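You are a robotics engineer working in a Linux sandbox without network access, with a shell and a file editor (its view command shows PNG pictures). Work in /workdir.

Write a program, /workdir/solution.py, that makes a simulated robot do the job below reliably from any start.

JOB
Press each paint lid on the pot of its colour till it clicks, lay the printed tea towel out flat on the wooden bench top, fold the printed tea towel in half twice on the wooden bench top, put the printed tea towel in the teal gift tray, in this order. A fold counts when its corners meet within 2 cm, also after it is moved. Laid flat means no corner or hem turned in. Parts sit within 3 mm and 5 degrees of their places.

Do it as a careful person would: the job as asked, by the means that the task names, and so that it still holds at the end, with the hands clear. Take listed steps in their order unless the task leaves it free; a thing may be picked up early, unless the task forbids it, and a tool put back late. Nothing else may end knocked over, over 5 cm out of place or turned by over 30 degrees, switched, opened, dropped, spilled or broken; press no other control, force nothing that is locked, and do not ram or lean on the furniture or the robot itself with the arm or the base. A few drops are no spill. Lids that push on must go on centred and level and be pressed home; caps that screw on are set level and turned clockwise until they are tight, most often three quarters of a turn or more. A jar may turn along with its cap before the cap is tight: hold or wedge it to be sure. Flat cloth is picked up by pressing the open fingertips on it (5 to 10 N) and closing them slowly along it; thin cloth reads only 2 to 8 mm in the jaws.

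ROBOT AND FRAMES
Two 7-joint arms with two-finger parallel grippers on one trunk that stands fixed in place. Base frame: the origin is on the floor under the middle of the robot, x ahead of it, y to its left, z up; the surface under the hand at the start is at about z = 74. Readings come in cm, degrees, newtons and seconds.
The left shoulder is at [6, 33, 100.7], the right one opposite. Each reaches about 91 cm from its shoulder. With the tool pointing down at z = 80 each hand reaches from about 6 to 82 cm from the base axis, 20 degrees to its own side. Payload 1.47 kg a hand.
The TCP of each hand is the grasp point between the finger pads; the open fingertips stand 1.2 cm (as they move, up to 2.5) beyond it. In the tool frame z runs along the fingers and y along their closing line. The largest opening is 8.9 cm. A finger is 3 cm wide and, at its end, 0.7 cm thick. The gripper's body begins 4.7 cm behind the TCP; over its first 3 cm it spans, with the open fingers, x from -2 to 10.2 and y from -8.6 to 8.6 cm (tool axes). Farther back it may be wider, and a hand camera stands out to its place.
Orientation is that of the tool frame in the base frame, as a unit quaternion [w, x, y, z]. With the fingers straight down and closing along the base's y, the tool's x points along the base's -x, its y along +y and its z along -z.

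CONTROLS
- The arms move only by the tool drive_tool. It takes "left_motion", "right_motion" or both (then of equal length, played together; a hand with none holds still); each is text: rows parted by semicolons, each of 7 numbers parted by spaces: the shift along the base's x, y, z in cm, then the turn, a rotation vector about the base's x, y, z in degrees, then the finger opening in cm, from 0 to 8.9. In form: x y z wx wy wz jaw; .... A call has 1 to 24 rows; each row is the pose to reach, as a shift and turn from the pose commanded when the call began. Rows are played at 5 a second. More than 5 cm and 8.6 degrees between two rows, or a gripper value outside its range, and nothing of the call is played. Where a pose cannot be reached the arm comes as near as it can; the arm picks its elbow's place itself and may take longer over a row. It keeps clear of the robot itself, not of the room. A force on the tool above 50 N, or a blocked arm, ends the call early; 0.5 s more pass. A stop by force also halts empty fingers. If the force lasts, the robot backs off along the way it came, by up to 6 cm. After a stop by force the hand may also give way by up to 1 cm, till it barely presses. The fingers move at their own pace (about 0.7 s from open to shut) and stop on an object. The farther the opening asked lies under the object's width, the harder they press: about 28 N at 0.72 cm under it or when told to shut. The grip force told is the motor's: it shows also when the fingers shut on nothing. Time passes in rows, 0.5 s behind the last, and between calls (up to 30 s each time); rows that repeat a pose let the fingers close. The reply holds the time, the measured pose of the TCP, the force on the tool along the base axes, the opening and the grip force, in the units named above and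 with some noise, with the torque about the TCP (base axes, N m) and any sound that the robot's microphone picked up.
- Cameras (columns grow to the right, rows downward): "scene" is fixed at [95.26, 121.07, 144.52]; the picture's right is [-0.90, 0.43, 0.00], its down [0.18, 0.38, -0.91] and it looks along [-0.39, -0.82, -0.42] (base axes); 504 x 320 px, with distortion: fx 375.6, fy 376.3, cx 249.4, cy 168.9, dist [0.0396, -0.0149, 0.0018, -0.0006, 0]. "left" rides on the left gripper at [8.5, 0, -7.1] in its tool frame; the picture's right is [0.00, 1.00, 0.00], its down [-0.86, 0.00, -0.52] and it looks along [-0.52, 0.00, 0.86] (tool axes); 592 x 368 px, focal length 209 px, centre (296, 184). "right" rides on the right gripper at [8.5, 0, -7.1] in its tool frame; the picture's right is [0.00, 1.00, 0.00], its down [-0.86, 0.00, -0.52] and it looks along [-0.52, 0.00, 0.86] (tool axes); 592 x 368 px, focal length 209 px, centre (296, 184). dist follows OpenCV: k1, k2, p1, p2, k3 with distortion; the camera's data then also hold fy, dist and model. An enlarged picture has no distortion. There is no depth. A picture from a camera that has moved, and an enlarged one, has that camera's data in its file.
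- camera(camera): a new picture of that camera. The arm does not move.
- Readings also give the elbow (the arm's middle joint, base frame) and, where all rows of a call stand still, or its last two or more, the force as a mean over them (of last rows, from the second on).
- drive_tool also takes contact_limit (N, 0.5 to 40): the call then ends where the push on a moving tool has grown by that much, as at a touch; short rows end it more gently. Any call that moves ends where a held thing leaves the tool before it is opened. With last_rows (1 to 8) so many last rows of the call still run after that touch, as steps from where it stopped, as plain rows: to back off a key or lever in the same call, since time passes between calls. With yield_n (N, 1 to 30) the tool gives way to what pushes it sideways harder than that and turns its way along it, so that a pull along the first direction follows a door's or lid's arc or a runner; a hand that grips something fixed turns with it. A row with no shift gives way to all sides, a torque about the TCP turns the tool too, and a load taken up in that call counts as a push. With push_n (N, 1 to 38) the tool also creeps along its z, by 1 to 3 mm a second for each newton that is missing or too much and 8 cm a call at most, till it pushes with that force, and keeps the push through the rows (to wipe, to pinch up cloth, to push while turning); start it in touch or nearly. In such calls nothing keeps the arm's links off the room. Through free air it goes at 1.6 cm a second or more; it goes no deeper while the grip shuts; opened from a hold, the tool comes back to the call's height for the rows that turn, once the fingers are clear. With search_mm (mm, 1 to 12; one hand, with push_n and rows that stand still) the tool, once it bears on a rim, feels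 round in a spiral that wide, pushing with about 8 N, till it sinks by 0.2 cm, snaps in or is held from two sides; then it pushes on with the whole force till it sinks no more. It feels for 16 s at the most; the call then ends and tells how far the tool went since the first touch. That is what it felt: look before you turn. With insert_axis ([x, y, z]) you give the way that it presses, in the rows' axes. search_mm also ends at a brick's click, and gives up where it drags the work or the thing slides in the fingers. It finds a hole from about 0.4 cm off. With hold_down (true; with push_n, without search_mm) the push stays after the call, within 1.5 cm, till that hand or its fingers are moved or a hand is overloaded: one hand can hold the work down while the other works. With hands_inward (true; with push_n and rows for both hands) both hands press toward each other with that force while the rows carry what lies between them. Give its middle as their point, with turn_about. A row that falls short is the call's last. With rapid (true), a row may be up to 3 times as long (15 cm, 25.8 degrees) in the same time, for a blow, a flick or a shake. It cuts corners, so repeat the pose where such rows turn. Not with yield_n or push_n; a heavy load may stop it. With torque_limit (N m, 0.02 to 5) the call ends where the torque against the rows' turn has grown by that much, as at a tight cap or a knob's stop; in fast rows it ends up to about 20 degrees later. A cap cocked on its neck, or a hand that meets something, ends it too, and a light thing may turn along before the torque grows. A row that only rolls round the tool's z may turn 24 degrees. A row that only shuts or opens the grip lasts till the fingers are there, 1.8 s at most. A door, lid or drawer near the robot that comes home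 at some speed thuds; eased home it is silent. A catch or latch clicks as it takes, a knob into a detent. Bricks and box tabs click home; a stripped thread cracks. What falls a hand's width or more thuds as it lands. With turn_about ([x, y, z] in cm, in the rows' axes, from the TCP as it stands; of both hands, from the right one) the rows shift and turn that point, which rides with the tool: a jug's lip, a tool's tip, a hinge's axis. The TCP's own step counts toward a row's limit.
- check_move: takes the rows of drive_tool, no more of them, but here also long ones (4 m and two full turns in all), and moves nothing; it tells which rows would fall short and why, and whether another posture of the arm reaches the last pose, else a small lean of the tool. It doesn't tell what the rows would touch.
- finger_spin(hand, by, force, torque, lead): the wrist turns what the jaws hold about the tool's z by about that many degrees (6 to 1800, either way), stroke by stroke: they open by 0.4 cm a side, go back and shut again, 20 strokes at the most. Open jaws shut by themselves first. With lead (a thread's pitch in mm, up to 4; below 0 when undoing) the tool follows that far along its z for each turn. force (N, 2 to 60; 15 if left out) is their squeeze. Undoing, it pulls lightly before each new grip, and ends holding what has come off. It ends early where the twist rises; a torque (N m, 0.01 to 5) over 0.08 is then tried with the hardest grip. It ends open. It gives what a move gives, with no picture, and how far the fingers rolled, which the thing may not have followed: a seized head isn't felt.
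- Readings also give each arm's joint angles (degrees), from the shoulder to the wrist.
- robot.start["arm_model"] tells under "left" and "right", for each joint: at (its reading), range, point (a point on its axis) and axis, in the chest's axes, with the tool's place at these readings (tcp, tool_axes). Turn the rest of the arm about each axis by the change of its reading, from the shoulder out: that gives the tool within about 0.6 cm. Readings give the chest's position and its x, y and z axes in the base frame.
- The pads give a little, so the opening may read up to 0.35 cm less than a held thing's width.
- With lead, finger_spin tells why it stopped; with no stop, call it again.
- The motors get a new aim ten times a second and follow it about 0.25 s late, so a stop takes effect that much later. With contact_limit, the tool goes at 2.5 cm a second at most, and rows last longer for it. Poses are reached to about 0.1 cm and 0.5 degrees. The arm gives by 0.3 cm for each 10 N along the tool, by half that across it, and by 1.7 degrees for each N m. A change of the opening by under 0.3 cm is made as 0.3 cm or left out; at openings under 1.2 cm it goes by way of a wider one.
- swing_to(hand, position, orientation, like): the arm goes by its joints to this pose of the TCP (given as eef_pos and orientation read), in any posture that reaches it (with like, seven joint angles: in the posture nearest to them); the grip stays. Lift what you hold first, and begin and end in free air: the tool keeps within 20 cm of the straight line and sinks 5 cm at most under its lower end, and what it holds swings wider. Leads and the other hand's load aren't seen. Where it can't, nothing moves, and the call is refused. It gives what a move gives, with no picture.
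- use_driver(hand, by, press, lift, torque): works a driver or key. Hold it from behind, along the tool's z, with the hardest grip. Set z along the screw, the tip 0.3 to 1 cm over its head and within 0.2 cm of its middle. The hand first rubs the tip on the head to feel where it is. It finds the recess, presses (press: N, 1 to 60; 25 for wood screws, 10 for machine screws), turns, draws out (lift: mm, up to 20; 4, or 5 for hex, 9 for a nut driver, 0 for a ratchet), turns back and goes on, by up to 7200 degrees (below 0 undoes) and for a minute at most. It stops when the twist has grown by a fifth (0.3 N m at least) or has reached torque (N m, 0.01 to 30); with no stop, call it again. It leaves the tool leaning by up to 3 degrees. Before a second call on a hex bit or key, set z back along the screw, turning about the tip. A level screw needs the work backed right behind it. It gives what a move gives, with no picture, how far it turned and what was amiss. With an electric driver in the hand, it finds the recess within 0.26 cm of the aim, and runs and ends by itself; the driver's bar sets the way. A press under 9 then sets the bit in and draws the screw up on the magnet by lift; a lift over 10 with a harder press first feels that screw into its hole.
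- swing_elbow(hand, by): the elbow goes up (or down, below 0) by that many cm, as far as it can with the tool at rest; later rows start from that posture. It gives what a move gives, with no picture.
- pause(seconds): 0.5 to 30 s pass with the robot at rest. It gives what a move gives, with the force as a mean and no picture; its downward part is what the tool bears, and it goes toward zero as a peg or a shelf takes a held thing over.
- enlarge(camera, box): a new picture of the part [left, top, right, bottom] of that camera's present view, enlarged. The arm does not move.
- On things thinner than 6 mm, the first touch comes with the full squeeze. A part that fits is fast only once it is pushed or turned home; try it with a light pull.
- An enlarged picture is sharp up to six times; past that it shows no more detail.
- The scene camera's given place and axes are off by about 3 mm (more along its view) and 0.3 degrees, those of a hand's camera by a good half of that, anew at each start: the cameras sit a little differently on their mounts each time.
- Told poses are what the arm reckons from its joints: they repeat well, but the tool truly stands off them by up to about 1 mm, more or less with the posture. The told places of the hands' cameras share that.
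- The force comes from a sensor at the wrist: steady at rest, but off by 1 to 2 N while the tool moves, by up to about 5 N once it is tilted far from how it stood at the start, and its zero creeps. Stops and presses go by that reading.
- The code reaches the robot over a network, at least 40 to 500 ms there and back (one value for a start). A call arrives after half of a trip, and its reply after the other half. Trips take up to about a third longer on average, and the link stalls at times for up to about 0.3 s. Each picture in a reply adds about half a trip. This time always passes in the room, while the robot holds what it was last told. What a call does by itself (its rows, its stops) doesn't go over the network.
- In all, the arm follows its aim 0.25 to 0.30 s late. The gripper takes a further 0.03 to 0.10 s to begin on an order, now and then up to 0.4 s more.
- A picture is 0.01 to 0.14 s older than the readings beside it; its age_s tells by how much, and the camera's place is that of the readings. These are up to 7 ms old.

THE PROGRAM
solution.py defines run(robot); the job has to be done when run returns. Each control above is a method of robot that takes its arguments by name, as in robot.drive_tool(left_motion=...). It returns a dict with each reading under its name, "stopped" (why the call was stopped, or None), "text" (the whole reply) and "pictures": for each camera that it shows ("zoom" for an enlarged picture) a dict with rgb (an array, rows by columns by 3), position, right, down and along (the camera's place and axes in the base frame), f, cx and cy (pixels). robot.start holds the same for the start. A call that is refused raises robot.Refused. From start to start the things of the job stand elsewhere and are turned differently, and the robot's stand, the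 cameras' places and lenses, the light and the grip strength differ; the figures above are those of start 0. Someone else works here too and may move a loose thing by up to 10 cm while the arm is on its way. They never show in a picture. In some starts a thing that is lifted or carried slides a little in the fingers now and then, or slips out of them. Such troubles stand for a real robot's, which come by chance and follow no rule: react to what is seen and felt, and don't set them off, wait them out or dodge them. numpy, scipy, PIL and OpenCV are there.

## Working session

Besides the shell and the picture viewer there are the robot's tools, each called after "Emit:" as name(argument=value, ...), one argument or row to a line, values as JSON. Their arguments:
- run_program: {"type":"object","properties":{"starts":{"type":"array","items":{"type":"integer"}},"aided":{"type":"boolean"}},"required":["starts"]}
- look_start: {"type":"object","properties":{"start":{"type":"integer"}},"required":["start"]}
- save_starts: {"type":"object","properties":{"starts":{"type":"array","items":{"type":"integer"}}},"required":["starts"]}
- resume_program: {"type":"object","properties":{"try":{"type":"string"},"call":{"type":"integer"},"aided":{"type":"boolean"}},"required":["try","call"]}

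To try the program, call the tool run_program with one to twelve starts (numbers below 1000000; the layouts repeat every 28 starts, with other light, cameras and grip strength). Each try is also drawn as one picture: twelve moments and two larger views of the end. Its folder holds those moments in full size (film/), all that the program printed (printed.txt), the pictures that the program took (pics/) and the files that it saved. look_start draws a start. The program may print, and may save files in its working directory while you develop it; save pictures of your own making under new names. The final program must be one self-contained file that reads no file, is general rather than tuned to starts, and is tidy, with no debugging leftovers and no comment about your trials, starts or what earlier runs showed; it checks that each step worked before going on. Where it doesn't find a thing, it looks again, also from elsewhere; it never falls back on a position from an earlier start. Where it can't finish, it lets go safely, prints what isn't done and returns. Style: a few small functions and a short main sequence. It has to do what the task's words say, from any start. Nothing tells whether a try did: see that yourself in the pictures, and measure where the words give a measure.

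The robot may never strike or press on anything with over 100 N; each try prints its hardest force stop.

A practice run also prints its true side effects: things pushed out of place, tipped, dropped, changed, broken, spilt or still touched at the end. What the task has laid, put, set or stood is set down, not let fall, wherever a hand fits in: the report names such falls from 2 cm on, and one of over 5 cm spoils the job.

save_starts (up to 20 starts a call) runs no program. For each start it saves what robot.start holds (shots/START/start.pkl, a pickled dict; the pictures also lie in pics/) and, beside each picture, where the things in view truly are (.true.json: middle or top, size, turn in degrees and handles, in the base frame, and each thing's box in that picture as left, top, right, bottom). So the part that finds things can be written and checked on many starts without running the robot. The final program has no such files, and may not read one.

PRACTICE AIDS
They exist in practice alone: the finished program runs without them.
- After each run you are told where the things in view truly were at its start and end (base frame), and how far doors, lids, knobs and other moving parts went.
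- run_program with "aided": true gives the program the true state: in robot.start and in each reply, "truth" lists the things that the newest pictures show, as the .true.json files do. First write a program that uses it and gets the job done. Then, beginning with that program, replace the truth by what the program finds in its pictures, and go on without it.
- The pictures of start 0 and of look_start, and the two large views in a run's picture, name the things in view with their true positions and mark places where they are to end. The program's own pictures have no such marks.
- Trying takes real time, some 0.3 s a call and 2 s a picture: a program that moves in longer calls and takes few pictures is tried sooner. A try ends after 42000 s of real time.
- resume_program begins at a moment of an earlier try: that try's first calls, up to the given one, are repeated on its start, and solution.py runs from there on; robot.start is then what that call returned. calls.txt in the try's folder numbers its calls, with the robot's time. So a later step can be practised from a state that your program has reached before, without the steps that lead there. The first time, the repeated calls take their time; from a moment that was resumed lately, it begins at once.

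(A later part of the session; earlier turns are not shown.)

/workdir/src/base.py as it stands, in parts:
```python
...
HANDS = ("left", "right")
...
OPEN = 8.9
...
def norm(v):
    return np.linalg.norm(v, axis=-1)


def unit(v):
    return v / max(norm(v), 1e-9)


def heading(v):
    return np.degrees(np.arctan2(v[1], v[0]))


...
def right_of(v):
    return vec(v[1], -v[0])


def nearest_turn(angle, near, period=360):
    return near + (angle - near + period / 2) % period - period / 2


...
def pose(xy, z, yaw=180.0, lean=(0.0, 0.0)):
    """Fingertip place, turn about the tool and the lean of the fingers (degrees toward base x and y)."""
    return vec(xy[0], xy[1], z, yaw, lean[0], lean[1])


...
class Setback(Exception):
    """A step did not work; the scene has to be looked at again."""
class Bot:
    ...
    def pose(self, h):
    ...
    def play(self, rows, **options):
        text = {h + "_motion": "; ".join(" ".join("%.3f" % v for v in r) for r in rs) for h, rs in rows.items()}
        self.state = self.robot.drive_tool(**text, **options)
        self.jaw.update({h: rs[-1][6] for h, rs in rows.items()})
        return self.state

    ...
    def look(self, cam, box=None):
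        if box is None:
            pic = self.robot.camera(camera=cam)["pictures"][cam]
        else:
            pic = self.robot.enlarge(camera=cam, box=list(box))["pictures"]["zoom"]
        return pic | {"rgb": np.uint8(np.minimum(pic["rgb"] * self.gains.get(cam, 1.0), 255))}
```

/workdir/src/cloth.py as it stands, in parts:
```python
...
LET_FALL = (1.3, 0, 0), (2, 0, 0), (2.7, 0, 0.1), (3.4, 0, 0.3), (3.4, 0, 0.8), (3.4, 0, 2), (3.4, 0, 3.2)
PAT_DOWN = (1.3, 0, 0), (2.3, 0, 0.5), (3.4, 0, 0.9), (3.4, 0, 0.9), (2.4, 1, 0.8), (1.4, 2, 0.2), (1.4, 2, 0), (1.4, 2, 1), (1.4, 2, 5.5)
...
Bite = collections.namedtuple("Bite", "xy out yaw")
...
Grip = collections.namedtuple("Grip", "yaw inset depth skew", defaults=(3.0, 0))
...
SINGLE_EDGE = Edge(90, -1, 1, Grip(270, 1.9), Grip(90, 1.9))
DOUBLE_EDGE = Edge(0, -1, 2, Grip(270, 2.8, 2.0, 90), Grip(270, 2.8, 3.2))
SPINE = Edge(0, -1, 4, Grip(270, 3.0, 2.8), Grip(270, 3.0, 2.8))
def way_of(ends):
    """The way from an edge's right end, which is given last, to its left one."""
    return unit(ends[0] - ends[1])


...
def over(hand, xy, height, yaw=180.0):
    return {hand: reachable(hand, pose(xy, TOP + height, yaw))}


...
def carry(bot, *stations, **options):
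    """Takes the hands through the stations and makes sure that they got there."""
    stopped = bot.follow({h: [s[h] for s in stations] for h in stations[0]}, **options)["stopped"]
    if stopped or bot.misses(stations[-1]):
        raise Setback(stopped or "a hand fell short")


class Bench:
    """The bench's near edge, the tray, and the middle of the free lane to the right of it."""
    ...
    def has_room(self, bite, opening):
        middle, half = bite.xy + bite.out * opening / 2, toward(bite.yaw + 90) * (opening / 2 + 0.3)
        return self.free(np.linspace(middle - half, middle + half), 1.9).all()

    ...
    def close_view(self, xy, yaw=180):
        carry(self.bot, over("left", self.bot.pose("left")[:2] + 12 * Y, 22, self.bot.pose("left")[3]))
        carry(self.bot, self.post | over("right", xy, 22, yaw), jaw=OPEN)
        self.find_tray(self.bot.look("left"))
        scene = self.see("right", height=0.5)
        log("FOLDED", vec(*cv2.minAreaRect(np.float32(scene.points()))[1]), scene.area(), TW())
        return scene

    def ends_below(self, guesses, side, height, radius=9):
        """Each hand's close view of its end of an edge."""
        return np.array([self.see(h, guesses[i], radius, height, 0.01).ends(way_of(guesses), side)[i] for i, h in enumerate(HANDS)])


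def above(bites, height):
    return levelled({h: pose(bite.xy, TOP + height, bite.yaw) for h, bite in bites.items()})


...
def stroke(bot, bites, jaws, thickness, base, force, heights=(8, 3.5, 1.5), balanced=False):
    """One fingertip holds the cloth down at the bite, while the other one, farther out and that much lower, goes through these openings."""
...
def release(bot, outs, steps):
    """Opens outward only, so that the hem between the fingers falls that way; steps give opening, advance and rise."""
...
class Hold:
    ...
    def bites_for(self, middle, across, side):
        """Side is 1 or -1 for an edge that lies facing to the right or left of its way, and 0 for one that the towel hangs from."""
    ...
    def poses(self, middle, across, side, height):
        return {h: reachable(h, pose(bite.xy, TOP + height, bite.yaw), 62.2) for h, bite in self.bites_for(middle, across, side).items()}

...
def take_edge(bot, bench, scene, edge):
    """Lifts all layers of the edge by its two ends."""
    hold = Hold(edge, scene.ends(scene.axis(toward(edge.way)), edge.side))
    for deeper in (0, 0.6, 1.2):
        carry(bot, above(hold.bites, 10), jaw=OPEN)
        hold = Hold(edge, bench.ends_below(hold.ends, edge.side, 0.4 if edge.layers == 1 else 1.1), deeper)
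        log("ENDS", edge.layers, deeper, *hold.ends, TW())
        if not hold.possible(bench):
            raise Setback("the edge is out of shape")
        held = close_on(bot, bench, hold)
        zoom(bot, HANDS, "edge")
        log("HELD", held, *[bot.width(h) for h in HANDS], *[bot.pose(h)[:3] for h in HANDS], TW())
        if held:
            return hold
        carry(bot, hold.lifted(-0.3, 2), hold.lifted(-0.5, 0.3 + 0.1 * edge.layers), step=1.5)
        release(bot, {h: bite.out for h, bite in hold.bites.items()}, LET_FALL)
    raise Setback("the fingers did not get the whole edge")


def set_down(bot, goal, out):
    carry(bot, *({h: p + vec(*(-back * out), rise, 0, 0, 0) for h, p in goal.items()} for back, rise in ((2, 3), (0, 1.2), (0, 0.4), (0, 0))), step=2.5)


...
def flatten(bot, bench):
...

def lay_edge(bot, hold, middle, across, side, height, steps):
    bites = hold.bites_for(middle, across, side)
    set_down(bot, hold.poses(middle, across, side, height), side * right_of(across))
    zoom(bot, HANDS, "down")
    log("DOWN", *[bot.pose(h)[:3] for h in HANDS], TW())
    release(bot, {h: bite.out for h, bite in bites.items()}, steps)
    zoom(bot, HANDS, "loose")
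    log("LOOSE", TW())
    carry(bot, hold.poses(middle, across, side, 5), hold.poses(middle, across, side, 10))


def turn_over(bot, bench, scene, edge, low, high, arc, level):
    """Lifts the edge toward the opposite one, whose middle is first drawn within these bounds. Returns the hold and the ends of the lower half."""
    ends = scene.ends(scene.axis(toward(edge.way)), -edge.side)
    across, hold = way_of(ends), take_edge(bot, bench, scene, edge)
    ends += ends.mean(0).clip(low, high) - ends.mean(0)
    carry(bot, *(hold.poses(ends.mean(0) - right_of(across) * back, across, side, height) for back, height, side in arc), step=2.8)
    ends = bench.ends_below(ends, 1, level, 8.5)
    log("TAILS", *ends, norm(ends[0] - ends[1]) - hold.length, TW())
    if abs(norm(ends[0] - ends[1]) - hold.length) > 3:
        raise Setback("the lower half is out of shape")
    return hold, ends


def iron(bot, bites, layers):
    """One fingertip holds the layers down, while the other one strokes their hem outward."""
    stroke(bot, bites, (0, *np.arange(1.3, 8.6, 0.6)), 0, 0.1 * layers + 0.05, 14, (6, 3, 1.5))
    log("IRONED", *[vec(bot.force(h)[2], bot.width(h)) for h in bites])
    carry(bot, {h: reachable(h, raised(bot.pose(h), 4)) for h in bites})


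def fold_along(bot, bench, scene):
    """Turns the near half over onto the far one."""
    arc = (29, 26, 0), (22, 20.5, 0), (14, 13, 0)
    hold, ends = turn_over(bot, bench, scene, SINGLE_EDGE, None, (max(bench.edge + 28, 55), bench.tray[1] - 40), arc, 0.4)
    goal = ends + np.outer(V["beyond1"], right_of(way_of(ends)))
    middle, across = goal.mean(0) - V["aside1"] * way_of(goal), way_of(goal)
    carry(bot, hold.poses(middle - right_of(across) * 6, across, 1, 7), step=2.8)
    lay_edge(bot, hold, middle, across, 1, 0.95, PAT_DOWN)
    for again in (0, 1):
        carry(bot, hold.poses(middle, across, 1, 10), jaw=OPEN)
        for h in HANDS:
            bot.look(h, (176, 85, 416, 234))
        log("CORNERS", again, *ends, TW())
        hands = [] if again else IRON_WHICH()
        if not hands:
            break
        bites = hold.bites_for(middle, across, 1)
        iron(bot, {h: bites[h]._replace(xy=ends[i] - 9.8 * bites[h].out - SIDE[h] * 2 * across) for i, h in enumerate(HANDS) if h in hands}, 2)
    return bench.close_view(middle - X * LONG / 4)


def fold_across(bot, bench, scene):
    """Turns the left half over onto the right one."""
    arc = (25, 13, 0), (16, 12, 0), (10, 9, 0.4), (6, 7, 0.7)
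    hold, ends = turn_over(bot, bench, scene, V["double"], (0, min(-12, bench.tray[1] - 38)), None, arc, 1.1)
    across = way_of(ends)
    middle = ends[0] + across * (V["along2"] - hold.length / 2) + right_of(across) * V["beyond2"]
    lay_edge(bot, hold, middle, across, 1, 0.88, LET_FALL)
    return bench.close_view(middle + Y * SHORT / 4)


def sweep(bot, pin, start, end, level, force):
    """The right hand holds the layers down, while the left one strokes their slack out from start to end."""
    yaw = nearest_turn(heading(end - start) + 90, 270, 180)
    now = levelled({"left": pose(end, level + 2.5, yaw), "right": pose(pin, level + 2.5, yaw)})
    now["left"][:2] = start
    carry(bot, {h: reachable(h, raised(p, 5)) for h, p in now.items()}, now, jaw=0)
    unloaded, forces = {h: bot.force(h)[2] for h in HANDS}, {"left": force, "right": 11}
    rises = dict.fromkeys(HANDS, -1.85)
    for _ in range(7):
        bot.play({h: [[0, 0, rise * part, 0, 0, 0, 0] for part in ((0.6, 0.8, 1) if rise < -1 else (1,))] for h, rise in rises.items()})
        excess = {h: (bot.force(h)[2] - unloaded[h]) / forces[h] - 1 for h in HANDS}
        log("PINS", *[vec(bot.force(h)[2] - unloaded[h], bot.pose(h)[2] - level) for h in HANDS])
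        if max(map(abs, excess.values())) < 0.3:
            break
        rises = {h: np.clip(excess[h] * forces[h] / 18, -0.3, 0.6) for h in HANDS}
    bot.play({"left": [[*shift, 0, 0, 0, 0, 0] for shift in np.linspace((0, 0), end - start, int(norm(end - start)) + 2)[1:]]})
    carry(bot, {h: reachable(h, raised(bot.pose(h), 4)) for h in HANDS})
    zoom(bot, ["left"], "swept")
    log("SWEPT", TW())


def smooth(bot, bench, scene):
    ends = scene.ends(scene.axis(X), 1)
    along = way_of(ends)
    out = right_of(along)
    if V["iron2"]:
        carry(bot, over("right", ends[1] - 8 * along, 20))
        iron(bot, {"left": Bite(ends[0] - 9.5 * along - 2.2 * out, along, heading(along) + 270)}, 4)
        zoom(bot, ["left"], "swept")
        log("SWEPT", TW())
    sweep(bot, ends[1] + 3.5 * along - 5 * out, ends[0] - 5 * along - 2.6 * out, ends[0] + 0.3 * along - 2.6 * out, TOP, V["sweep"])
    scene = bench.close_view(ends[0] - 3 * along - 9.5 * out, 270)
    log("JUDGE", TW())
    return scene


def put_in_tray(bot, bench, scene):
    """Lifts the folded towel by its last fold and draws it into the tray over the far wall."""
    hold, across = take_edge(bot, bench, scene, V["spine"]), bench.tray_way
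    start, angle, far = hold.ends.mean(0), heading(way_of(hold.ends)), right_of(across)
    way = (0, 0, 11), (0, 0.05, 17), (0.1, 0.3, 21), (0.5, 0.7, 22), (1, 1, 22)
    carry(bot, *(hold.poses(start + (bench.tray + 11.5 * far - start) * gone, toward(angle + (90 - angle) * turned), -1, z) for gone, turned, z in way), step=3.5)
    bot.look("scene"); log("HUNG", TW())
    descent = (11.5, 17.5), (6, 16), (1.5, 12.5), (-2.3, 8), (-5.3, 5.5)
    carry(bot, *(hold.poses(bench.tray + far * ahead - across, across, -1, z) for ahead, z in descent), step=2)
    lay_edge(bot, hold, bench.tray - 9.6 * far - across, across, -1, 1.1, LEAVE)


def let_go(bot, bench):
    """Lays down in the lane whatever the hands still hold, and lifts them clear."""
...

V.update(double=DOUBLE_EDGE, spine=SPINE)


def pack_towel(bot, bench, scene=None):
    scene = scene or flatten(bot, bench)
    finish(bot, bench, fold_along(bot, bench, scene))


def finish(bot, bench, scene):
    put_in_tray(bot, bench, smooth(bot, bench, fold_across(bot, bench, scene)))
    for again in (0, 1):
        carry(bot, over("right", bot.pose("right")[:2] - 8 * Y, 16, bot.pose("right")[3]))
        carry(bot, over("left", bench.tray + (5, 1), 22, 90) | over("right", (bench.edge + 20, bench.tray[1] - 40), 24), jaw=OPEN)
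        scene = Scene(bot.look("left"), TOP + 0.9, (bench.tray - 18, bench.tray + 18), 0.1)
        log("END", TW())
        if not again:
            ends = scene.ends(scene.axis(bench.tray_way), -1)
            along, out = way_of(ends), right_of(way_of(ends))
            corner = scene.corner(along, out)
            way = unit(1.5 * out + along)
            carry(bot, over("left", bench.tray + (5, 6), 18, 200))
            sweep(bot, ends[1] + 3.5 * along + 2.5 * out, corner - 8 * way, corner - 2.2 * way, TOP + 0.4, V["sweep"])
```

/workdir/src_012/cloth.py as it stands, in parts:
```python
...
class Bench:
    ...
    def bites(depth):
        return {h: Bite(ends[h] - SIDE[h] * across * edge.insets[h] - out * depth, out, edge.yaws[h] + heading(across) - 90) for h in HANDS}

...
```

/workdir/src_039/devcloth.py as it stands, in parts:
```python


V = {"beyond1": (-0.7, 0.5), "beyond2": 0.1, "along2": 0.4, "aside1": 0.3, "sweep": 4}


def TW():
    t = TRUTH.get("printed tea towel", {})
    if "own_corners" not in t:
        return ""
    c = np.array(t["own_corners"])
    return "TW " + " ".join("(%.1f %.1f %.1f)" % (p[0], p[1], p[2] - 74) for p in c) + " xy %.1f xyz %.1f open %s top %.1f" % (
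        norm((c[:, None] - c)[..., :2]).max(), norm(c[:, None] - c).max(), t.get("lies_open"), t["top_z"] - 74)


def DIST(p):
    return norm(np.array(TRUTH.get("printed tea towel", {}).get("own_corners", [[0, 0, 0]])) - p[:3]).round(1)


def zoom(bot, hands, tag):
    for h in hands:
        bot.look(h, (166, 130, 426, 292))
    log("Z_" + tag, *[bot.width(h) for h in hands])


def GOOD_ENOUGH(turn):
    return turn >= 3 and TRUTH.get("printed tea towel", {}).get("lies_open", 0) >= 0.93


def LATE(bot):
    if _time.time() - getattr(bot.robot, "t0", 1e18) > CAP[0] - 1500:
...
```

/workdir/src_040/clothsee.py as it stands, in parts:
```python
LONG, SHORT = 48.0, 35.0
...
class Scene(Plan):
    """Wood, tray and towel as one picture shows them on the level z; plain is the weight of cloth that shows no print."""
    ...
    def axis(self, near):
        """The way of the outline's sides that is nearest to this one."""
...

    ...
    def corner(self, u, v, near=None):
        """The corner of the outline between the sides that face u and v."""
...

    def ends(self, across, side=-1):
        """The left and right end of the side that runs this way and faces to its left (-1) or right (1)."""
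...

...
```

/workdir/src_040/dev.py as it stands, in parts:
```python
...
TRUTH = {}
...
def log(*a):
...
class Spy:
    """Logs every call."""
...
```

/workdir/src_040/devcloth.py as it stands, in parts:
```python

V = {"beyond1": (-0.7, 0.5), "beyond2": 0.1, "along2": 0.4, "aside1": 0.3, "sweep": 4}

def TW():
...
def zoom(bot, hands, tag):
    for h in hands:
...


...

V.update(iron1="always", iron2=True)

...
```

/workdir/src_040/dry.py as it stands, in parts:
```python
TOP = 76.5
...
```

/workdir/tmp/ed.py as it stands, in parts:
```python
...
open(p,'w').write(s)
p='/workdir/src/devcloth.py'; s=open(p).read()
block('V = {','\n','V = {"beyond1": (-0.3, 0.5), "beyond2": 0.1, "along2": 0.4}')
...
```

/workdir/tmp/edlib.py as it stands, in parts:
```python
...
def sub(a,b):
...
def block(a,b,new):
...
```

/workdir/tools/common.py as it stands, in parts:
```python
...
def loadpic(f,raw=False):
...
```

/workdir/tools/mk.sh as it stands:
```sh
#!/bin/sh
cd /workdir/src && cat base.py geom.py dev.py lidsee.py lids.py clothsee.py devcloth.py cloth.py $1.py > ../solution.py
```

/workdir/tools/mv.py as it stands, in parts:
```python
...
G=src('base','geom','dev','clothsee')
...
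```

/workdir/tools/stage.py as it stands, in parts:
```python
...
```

View /workdir/tmp/a.png

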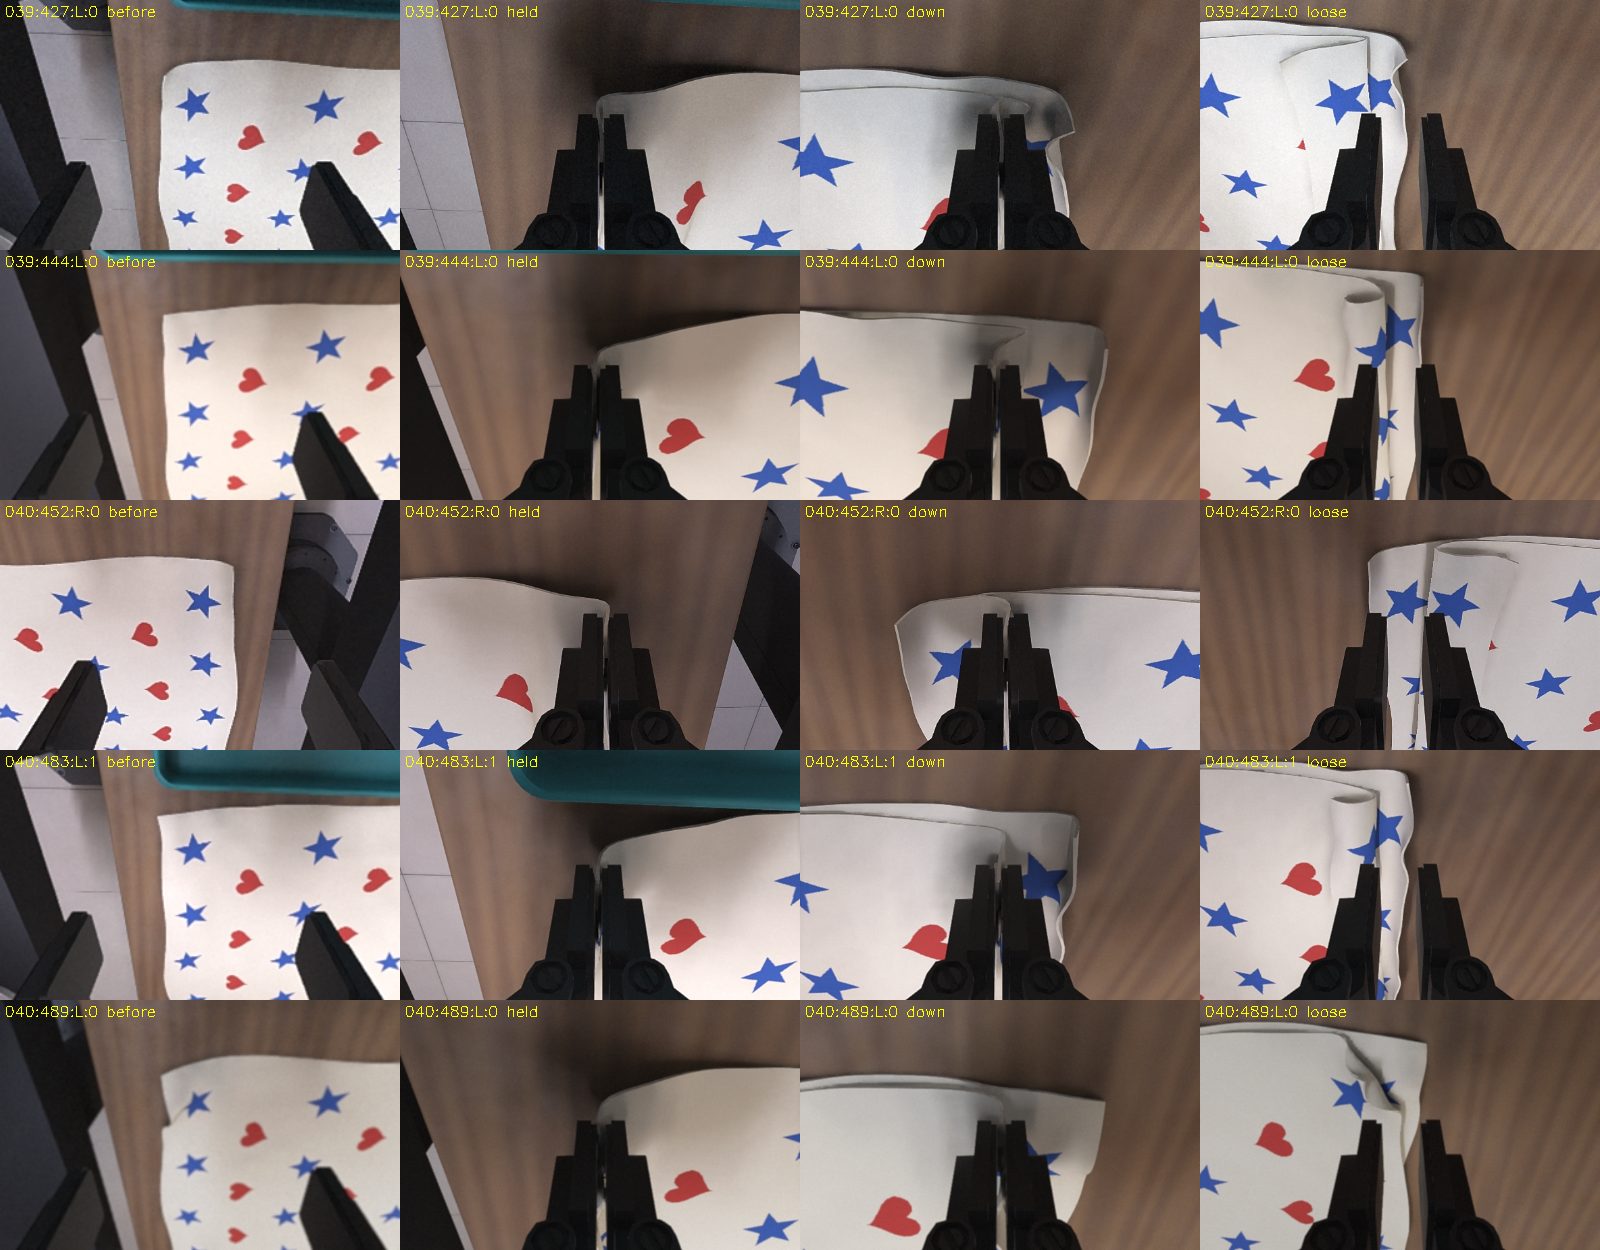

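```bash
cd /workdir; cat > tmp/d5.py <<'E'
import sys; sys.path.insert(0,'/workdir/tools')
from mv import *
def tw(l): return np.array([list(map(float,t.split())) for t in re.findall(r'\(([-\d. ]+)\)',l.split('TW')[1].split('xy')[0])])
def nums(l): return [float(x) for x in re.findall(r'-?\d+\.?\d*',l.split('TW')[0])]
def f(v): return '('+' '.join('%4.1f'%x for x in v)+')'
ims=[];lab=[]
for run in sys.argv[1:]:
  for d in sorted(glob.glob(f'/workdir/runs/{run}_start*')):
    ps=[p for p in sorted(glob.glob(d+'/pics/*.png')) if not os.path.basename(p).startswith('000')]
    st=None
    for l in open(d+'/log.txt'):
        m=re.search(r'PIC (\d+)',l)
        if m: k=int(m.group(1))
        if l.startswith('ENDS 1'): st=1
        if l.startswith('ENDS 2'): st=None
        if st and l.startswith('TAILS'): e1=np.array(nums(l)[:4]).reshape(2,2); c1=tw(l); st=2
        if st==2 and l.startswith('DOWN'):
            c2=tw(l); st=None; out=[]
            a=G['unit'](e1[0]-e1[1]); M=np.array([[a[1],-a[0]],a])
            for i in (0,1):
                b=np.argmin(np.linalg.norm(c1[:,:2]-e1[i],axis=1)+c1[:,2])
                try:
                    S=G['Scene'](loadpic(ps[k-1+i]),74.4,(e1[i]-6,e1[i]+6),0.1,0.01)
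                    e=S.ends(a,1)[i]
                except Exception as x: e=e1[i]*0; print(x)
                out+=[f(M@(e-e1[i])),f(M@(c2[b,:2]-c1[b,:2])),' | ']
            print(run+d[-3:],*out)
E
sed -i 's/^G=src(.*/G=src("base","geom","dev","clothsee"); G.update(X=np.eye(2)[0],Y=np.eye(2)[1])/' tools/mv.py; python tmp/d5.py 039 040
```

```text
the towel is not to be seen
039412 (-56.2 -5.4) (-0.7  0.1)  |  ( 1.8 -0.2) ( 1.8 -0.1)  | 
039416 (-1.6  0.8) (-0.5  0.5)  |  ( 0.8 -0.1) ( 1.1  0.1)  | 
039419 (-0.4 -0.9) (-0.3  0.1)  |  ( 0.2 -0.7) ( 0.4 -0.5)  | 
039421 (-0.6 -0.0) ( 0.0  0.1)  |  ( 1.1 -0.0) ( 1.1 -0.1)  | 
039424 (-0.8 -0.0) ( 0.0  0.0)  |  ( 0.8 -0.1) ( 1.5 -0.1)  | 
the towel is not to be seen
039427 (-54.2 15.2) (-0.4 -0.1)  |  (-0.5 -0.3) (-0.1 -0.3)  | 
039433 (-0.7  0.1) ( 0.0  0.0)  |  (-0.1 -0.1) ( 0.0  0.0)  | 
039440 (-1.5  0.2) (-0.7  0.1)  |  ( 0.9 -0.1) ( 0.9 -0.1)  | 
039444 ( 0.1  0.8) ( 0.7  0.4)  |  ( 1.6  0.3) ( 1.4  0.3)  | 
039445 (-0.1  0.6) ( 0.3  0.2)  |  (-3.9  0.6) ( 0.1 -0.1)  | 
039447 (-0.7  0.2) ( 0.1  0.1)  |  ( 0.9 -0.3) ( 1.4 -0.0)  | 
040449 (-0.5  0.1) ( 0.0  0.0)  |  ( 1.0 -0.4) ( 1.0 -0.1)  | 
040449 (-0.7  0.2) (-0.2  0.2)  |  ( 1.9 -0.1) ( 2.0  0.1)  | 
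040452 (-0.5  0.3) ( 0.4  0.3)  |  ( 2.1  0.1) ( 2.6  0.0)  | 
040452 (-0.7  0.2) (-0.1  1.2)  |  ( 1.0  0.1) ( 1.5  0.1)  | 
040452 (-4.4  0.2) (-0.1  0.1)  |  ( 0.2 -0.4) ( 0.9 -0.1)  | 
040455 (-0.8  0.3) (-0.1  0.0)  |  ( 1.5 -0.1) ( 1.7 -0.1)  | 
040455 (-0.2 -0.2) ( 0.0  0.0)  |  (-2.2 -1.0) (-0.1  0.0)  | 
040461 (-0.8  0.6) (-0.2  0.1)  |  ( 1.0 -0.2) ( 1.4 -0.0)  | 
the towel is not to be seen
040461 (-0.2 -0.2) ( 0.0  0.1)  |  (-58.0 18.0) ( 0.0  0.0)  | 
040461 (-0.2 -0.1) (-0.1  0.1)  |  (-2.6 -1.4) ( 0.1 -0.0)  | 
040468 (-1.1  0.3) ( 0.1 -0.0)  |  (-0.8 -0.6) ( 0.3 -0.1)  | 
040468 (-0.2  0.2) ( 0.1 -0.0)  |  (-0.8 -0.3) ( 0.1 -0.0)  | 
040472 (-0.3  0.3) ( 0.3  0.2)  |  ( 1.3 -0.1) ( 1.7 -0.1)  | 
040472 (-0.9  0.2) ( 0.0  0.0)  |  ( 1.2 -0.1) ( 1.7 -0.1)  | 
040473 (-1.4  0.6) (-0.2  0.2)  |  (-3.3 -0.2) ( 0.0  0.0)  | 
040473 (-0.5  0.2) ( 0.0  0.0)  |  (-2.3 -0.6) ( 0.0  0.0)  | 
040475 (-0.7  0.5) (-0.3 -0.2)  |  ( 0.3  0.0) ( 0.3 -0.1)  | 
040475 (-0.2 -0.0) ( 0.0 -0.1)  |  (-3.1 -0.7) ( 0.1  0.0)  | 
040477 (-0.8  0.4) ( 0.0  0.0)  |  ( 0.6  0.2) ( 1.0 -0.1)  | 
040477 (-0.9  0.4) (-0.3  0.1)  |  ( 1.2 -0.1) ( 1.9  0.2)  | 
040480 (-0.5  0.5) (-0.1  0.1)  |  ( 0.9 -0.5) ( 0.8 -0.1)  | 
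040483 (-1.0  0.3) (-0.1  0.0)  |  ( 0.9 -0.2) ( 0.7 -0.1)  | 
040483 (-1.2  0.3) ( 0.0  0.1)  |  ( 0.5 -0.2) ( 1.3 -0.1)  | 
040489 ( 0.5 -0.1) ( 0.7  0.1)  |  (-2.6 -0.7) ( 0.0 -0.1)  | 
```

```bash
cd /workdir; python - <<'E'
exec(open('/workdir/tmp/edlib.py').read())
print(open('/workdir/tmp/edlib.py').read())
E
```

```text
import re
p='/workdir/src/cloth.py'; s=open(p).read()
def sub(a,b):
    global s
    assert s.count(a)==1,(s.count(a),a); s=s.replace(a,b)
def block(a,b,new):
    global s
    i=s.index(a); j=s.index(b,i) if b else len(s); s=s[:i]+new+s[j:]
```

```bash
cd /workdir; python - <<'E'
exec(open('/workdir/tmp/edlib.py').read())
sub('LEAVE = ','UNROLL = (1.3, 0, 0), (2.3, 0, 0), (3.4, 0, 0), (3.4, 0.8, 0), (2.6, 1.6, 0), (1.8, 2.4, 0), (1.4, 3, 0), (1.4, 3, 1), (1.4, 3, 5.5)\nLEAVE = ')
sub('Grip(270, 2.8, 2.0, 90), Grip(270, 2.8, 3.2))','Grip(270, 2.8, 2.0, 90), Grip(270, 2.8, 2.0, 90))')
sub('''        carry(bot, above(hold.bites, 10), jaw=OPEN)
''','''        carry(bot, above({h: bite._replace(xy=bite.xy + 2 * bite.out) for h, bite in hold.bites.items()}, 10), jaw=OPEN)
''')
block('def lay_edge(','def turn_over(','''def loosen(bot, hold, middle, across, side, steps):
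    zoom(bot, HANDS, "down")
    log("DOWN", *[bot.pose(h)[:3] for h in HANDS], TW())
    release(bot, {h: bite.out for h, bite in hold.bites_for(middle, across, side).items()}, steps)
    zoom(bot, HANDS, "loose")
    log("LOOSE", TW())
    carry(bot, hold.poses(middle, across, side, 5), hold.poses(middle, across, side, 10))


def lay_edge(bot, hold, middle, across, side, height, steps):
    set_down(bot, hold.poses(middle, across, side, height), side * right_of(across))
    loosen(bot, hold, middle, across, side, steps)


''')
block('def iron(','def sweep(','''def fold_along(bot, bench, scene):
    """Turns the near half over onto the far one, and keeps up with it where it slides ahead."""
    arc = (29, 26, 0), (22, 20.5, 0), (14, 13, 0)
    hold, ends = turn_over(bot, bench, scene, SINGLE_EDGE, None, (max(bench.edge + 28, 55), bench.tray[1] - 40), arc, 0.4)
    for back, height in ((6, 7), (2, 3.7), (0, 1.6), (0, V["low1"])):
        across, out = way_of(ends), right_of(way_of(ends))
        goal = ends + np.outer(V["beyond1"], out)
        middle, across = goal.mean(0) - V["aside1"] * across, way_of(goal)
        carry(bot, hold.poses(middle - back * out, across, 1, height), step=2.5)
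        if 1 < height < 4:
            with contextlib.suppress(Setback):
                ahead = (bench.ends_below(ends, 1, 0.4, 6) - ends) @ out
                ends = ends + np.outer(ahead.clip(0, 2.5), out)
                log("SLID", back, ahead, TW())
    loosen(bot, hold, middle, across, 1, V["release1"])
    carry(bot, hold.poses(middle, across, 1, 10), jaw=OPEN)
    for h in HANDS:
        bot.look(h, (176, 85, 416, 234))
    log("CORNERS 0", *ends, TW())
    GROSS()
    return bench.close_view(middle - X * LONG / 4)


def fold_across(bot, bench, scene):
    """Turns the left half over onto the right one, crease on crease."""
    arc = (25, 13, 0), (16, 12, 0), (10, 9, 0.4), (6, 7, 0.7)
    hold, ends = turn_over(bot, bench, scene, V["double"], (0, min(-12, bench.tray[1] - 38)), None, arc, 1.1)
    across = way_of(ends)
    middle = ends[1] + across * (V["along2"] + hold.length / 2) + right_of(across) * V["beyond2"]
    lay_edge(bot, hold, middle, across, 1, 0.88, V["release2"])
    return bench.close_view(middle + Y * SHORT / 4)


''')
block('def smooth(','def put_in_tray(','''def peer(bot, hand, corner, out):
    carry(bot, over(hand, corner + 3 * out, 12, nearest_turn(heading(-out), 180)), over(hand, corner + 3 * out, 6.5, nearest_turn(heading(-out), 180)), jaw=OPEN)
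    bot.look(hand, (216, 150, 376, 250))
    log("PEER", TW())
    carry(bot, over(hand, corner, 14, bot.pose(hand)[3]))


def smooth(bot, bench, scene):
    ends = scene.ends(scene.axis(X), 1)
    along = way_of(ends)
    out = right_of(along)
    sweep(bot, ends[1] + 3.5 * along - 5 * out, ends[0] - 5 * along - 2.6 * out, ends[0] + 0.3 * along - 2.6 * out, TOP, V["sweep"])
    scene = bench.close_view(ends[0] - 3 * along - 9.5 * out, 270)
    log("JUDGE", TW())
    peer(bot, "right", scene.corner(along, out), unit(along + out))
    return scene


''')
block('V.update(double=',None,'''V.update(double=DOUBLE_EDGE, spine=SPINE)


def pack_towel(bot, bench, scene=None):
    scene = scene or flatten(bot, bench)
    finish(bot, bench, fold_along(bot, bench, scene))


def tray_view(bot, bench):
    carry(bot, over("left", bench.tray + (5, 1), 22, 90) | over("right", (bench.edge + 20, bench.tray[1] - 40), 24), jaw=OPEN)
    scene = Scene(bot.look("left"), TOP + 0.9, (bench.tray - 18, bench.tray + 18), 0.1)
    log("END", TW())
    return scene


def smooth_in_tray(bot, bench):
    """Strokes the slack that the lift has left in the top layer out along the hems, one fingertip holding down behind the other."""
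    carry(bot, over("right", bot.pose("right")[:2] - 8 * Y, 16, bot.pose("right")[3]))
    scene = tray_view(bot, bench)
    ends = scene.ends(scene.axis(bench.tray_way), -1)
    along, out = way_of(ends), right_of(way_of(ends))
    for pin in (1.5, 7.5):
        bite = Bite(ends[0] - 3 * along + pin * out, out, heading(along))
        if bench.has_room(bite, 8.5):
            stroke(bot, {"left": bite}, np.arange(3.5, 8.6, 0.5), 0, 0.9, V["inch"], (6, 3, 1.5), True)
            bot.play({"left": [[0, 0, rise, 0, 0, 0, OPEN] for rise in (1, 4)]})
            bot.look("left"); log("INCHED", TW())
    scene = tray_view(bot, bench)
    peer(bot, "left", scene.corner(along, out), unit(along + out))


def finish(bot, bench, scene):
    put_in_tray(bot, bench, smooth(bot, bench, fold_across(bot, bench, scene)))
    smooth_in_tray(bot, bench)
''')
open(p,'w').write(s)
d=open('src/devcloth.py').read()
d=d[:d.index('V.update(iron1')]+'''def GROSS():
    c = np.array(TRUTH.get("printed tea towel", {}).get("own_corners", np.zeros((4, 3))))[:, :2]
    c = c[np.argsort(-c[:, 1])]
    if max(norm(c[0] - c[1]), norm(c[2] - c[3])) > 3.5:
        raise Setback("gross fold 1")
'''
d=d.replace('V = {"beyond1": (-0.7, 0.5), "beyond2": 0.1, "along2": 0.4, "aside1": 0.3, "sweep": 4}','V = {"beyond1": (-0.7, 0.6), "beyond2": 0.1, "along2": 0.0, "aside1": 0.3, "sweep": 4, "inch": 10, "low1": 0.8}')
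open('src/devcloth.py','w').write(d)
E
cat src/dry.py | sed -n 1,93p; cat tmp/t7.py
```

```text
TOP = 76.5
W = {}
_log = log
_init = Plan.__init__
Bot.width = lambda self, h: 0.4
Bot.wrench = lambda self, h: vec(0, 0, 11 if self.pose(h)[2] < TOP + 1.2 else 0, 0, 0, 0)
zoom = lambda *a: None


def fake_look(self, cam, box=None):
    if cam == "scene":
        return None
    p = self.pose(cam); R = rotation(p)
    return dict(position=tcp(p) + R.apply([8.5, 0, -7.1]), right=R.apply([0, 1, 0]), down=R.apply([-.856, 0, -.517]), along=R.apply([-.517, 0, .856]), f=209, cx=296, cy=184, rgb=np.zeros((240, 592, 3), np.uint8))


Bot.look = fake_look


def paint(self, pic, z, low, high, cell):
    _init(self, pic, z, low, high, cell)
    xy = self.xy; rgb = self.rgb
    rgb[:] = 60
    rgb[xy[..., 0] > W["xn"]] = (140, 110, 88)
    rgb[(abs(xy - W["tray"]) < TRAY_SIZE / 2).all(-1)] = (20, 130, 140)
    o, u, v, a, b = W["towel"]
    q = (xy - o) @ np.array([u, v]).T
    m = (q > 0).all(-1) & (q < (a, b)).all(-1)
    rgb[m] = 235
    rgb[m & (norm((q - STARS[0] + (5.33, 3.5)) % (10.67, 7) - (5.33, 3.5)) < 1.2)] = (50, 80, 190)
    rgb[m & (norm((q - HEARTS[0] + (5.33, 3.5)) % (10.67, 7) - (5.33, 3.5)) < 1.2) & (q[..., 1] > 3) & (q[..., 1] < 32)] = (200, 50, 50)
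    rgb[~self.seen] = 0


Plan.__init__ = paint


def log(*a):
    _log(*a)
    b = W.get("bench"); k = str(a[0])
    if k.startswith("#") and b:
        _log("    elbows", b.bot.state["left_elbow"], b.bot.state["right_elbow"], b.bot.state["left_joint angles"], b.bot.state["right_joint angles"])
    if k == "PRESS":
        W["n"] += 1
        if W["n"] == 1:
            W["towel"] = vec(b.edge + 24, b.lane + 2), toward(25), toward(115), 33, 14
        if W["n"] == 2:
            W["towel"] = vec(b.edge + 16, b.lane - 5), toward(-20), toward(70), 33, 14
        if W["n"] == 3:
            s = 1 if START % 2 else -1
            W["towel"] = vec(b.edge + 7, min(b.lane + 10, 0) - 4), toward(-20 - 36 * s), toward(-20 + 54 * s), 30, 20
        if W["n"] == 4:
            W["towel"] = vec(b.edge + 12, b.lane + 1), toward(-54), toward(36), 30, 30
        if W["n"] == 5:
            W["towel"] = vec(max(b.edge + 4, 27), b.lane - 17.5), X, Y, 40, 35
            if START > 0 and START % 2:
                W["towel"] = vec(b.edge + 18, b.lane + 18), -Y, X, 42, 35
        if W["n"] == 6:
            W["towel"] = vec(max(b.edge + 3, 26), b.lane - 17.5), X, Y, 49, 35.4
    if k == "ENDS" and W["n"] >= 6:
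        W["m"] = W.get("m", 0) + 1
        x = max(b.edge + 28, 55) - 24.3
        if W["m"] == 1:
            W["towel"] = vec(x, b.lane - 17.5), X, Y, 24.3, 35
        if W["m"] == 2:
            W["towel"] = W["towel"][:4] + (28,)
        if W["m"] == 3:
            W["towel"] = W["towel"][0] + (0, 8), X, Y, 24.3, 10
    if k == "HUNG":
        W["towel"] = b.tray - (9.6, 13.15), X, Y, 17.5, 24.3
    if k == "HELD" and W.get("m") == 2:
        W["towel"] = vec(W["towel"][0][0], max(W["towel"][0][1], min(-12, b.tray[1] - 38))), X, Y, 24.3, 17.5


def run(robot):
    try:
        bot = Bot(Spy(robot))
        W.update(xn=TRUTH["wooden bench top"]["top"][0] - 40, tray=vec(*TRUTH["towel tray"]["top"][:2]), n=0)
        W["towel"] = vec(*TRUTH["printed tea towel"]["centre"][:2]) - (10, 7), X, Y, 20, 14
        W["bench"] = bench = Bench(bot)
        log("BENCH", bench.edge, bench.lane, bench.tray, bench.tray_way)
        bot.go("right", pose((38, -46), 114, 340), pose((58, bench.lane - 36), 85, 180))
        pack_towel(bot, bench)
        log("DONE")
    except Exception:
        log(_tb.format_exc())

wood_colour = lambda pic: (np.log(145 / 93), np.log(93))
Scene.lies_flat = lambda self: self.area() > 1600

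white_balance = lambda pic: np.ones(3)
# offline rehearsal with IK check of every row
import sys; sys.path.insert(0,'tools')
from fake import *
import ik as K
g={}; exec(open('solution.py').read(),g)
class F2(Fake):
    q={'left':None,'right':None}
    def drive_tool(s,**kw):
        st0=s.st
        for h in ('left','right'):
            if h+'_motion' in kw:
                rs=kw[h+'_motion'].split(';'); m=0
                for i in range(1,len(rs)+1):
                    t=s.t; b=g['Bot'].__new__(g['Bot']); b.state=Fake.drive_tool(s,**{h+'_motion':';'.join(rs[:i])}); s.st=st0; s.t=t
                    m=max(m,g['stretch'](h,b.pose(h)))
                if m>64.35: print('STRETCHWARN',h,round(m,2),b.pose(h).round(1))
        st=Fake.drive_tool(s,**kw); b=g['Bot'].__new__(g['Bot']); b.state=st
        for h in ('left','right'):
            if h+'_motion' in kw and kw[h+'_motion'].count(';')>1:
                p=b.pose(h); q,e=K.ik(h,p)
                rel=p[3]-g['heading'](p[:3]-g['SHOULDER'][h])
                if e>0.3 or not 10<rel<350: print('IKWARN',h,p.round(1),round(e,1),round(rel))
        return st
g['run'](F2(int(sys.argv[1])))
```

```bash
cd /workdir; cat > src/e9.py <<'E'

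STARTS = [496, 500, 501, 503, 505, 508, 511, 517, 524, 528, 529, 531]

def main(robot):
    bot = Bot(Spy(robot))
    k = STARTS.index(START) if START in STARTS else 0
    bench = Bench(bot)
    log("BENCH", bench.edge, bench.lane, TRUTH["wooden bench top"]["top"][0] - 40)
    for attempt in range(5):
        a, b = (k + attempt) % 3 > 0, (k + attempt) % 2
        V.update(release1=(PAT_DOWN, UNROLL)[a], low1=(0.95, 0.8)[a], release2=(LET_FALL, UNROLL)[b])
        log("CHECK attempt", attempt, "PU"[a], "LU"[b])
        try:
            pack_towel(bot, bench)
        except Setback as trouble:
            log("SETBACK", trouble, [f.name for f in _tb.extract_tb(trouble.__traceback__)][2:])
            let_go(bot, bench)


def run(robot):
    try:
        main(robot)
    except Exception:
        log(_tb.format_exc())
E
sed -i 's/^CAP = .*/CAP = [3400]/' src/dev.py
grep -q release1 src/dry.py || echo 'V.update(release1=UNROLL, release2=UNROLL); GROSS = lambda: 0' >> src/dry.py
tools/mk.sh dry; for k in 1 7 13 20 25 10 18; do echo == $k; python tmp/t7.py $k | grep -E "WARN|DONE|Error|Setback|File" | head -8; done
```

```text
== 1
DONE
== 7
STRETCHWARN left 64.54 [ 55.6 -24.2  82.9 270.    6.3  -7.8]
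DONE
== 13
DONE
== 20
DONE
== 25
DONE
== 10
DONE
== 18
DONE
```

```bash
cd /workdir; tools/mk.sh e9; cp -r src src_041; python -c "import ast;ast.parse(open('solution.py').read())"
```

```text
(no output)
```

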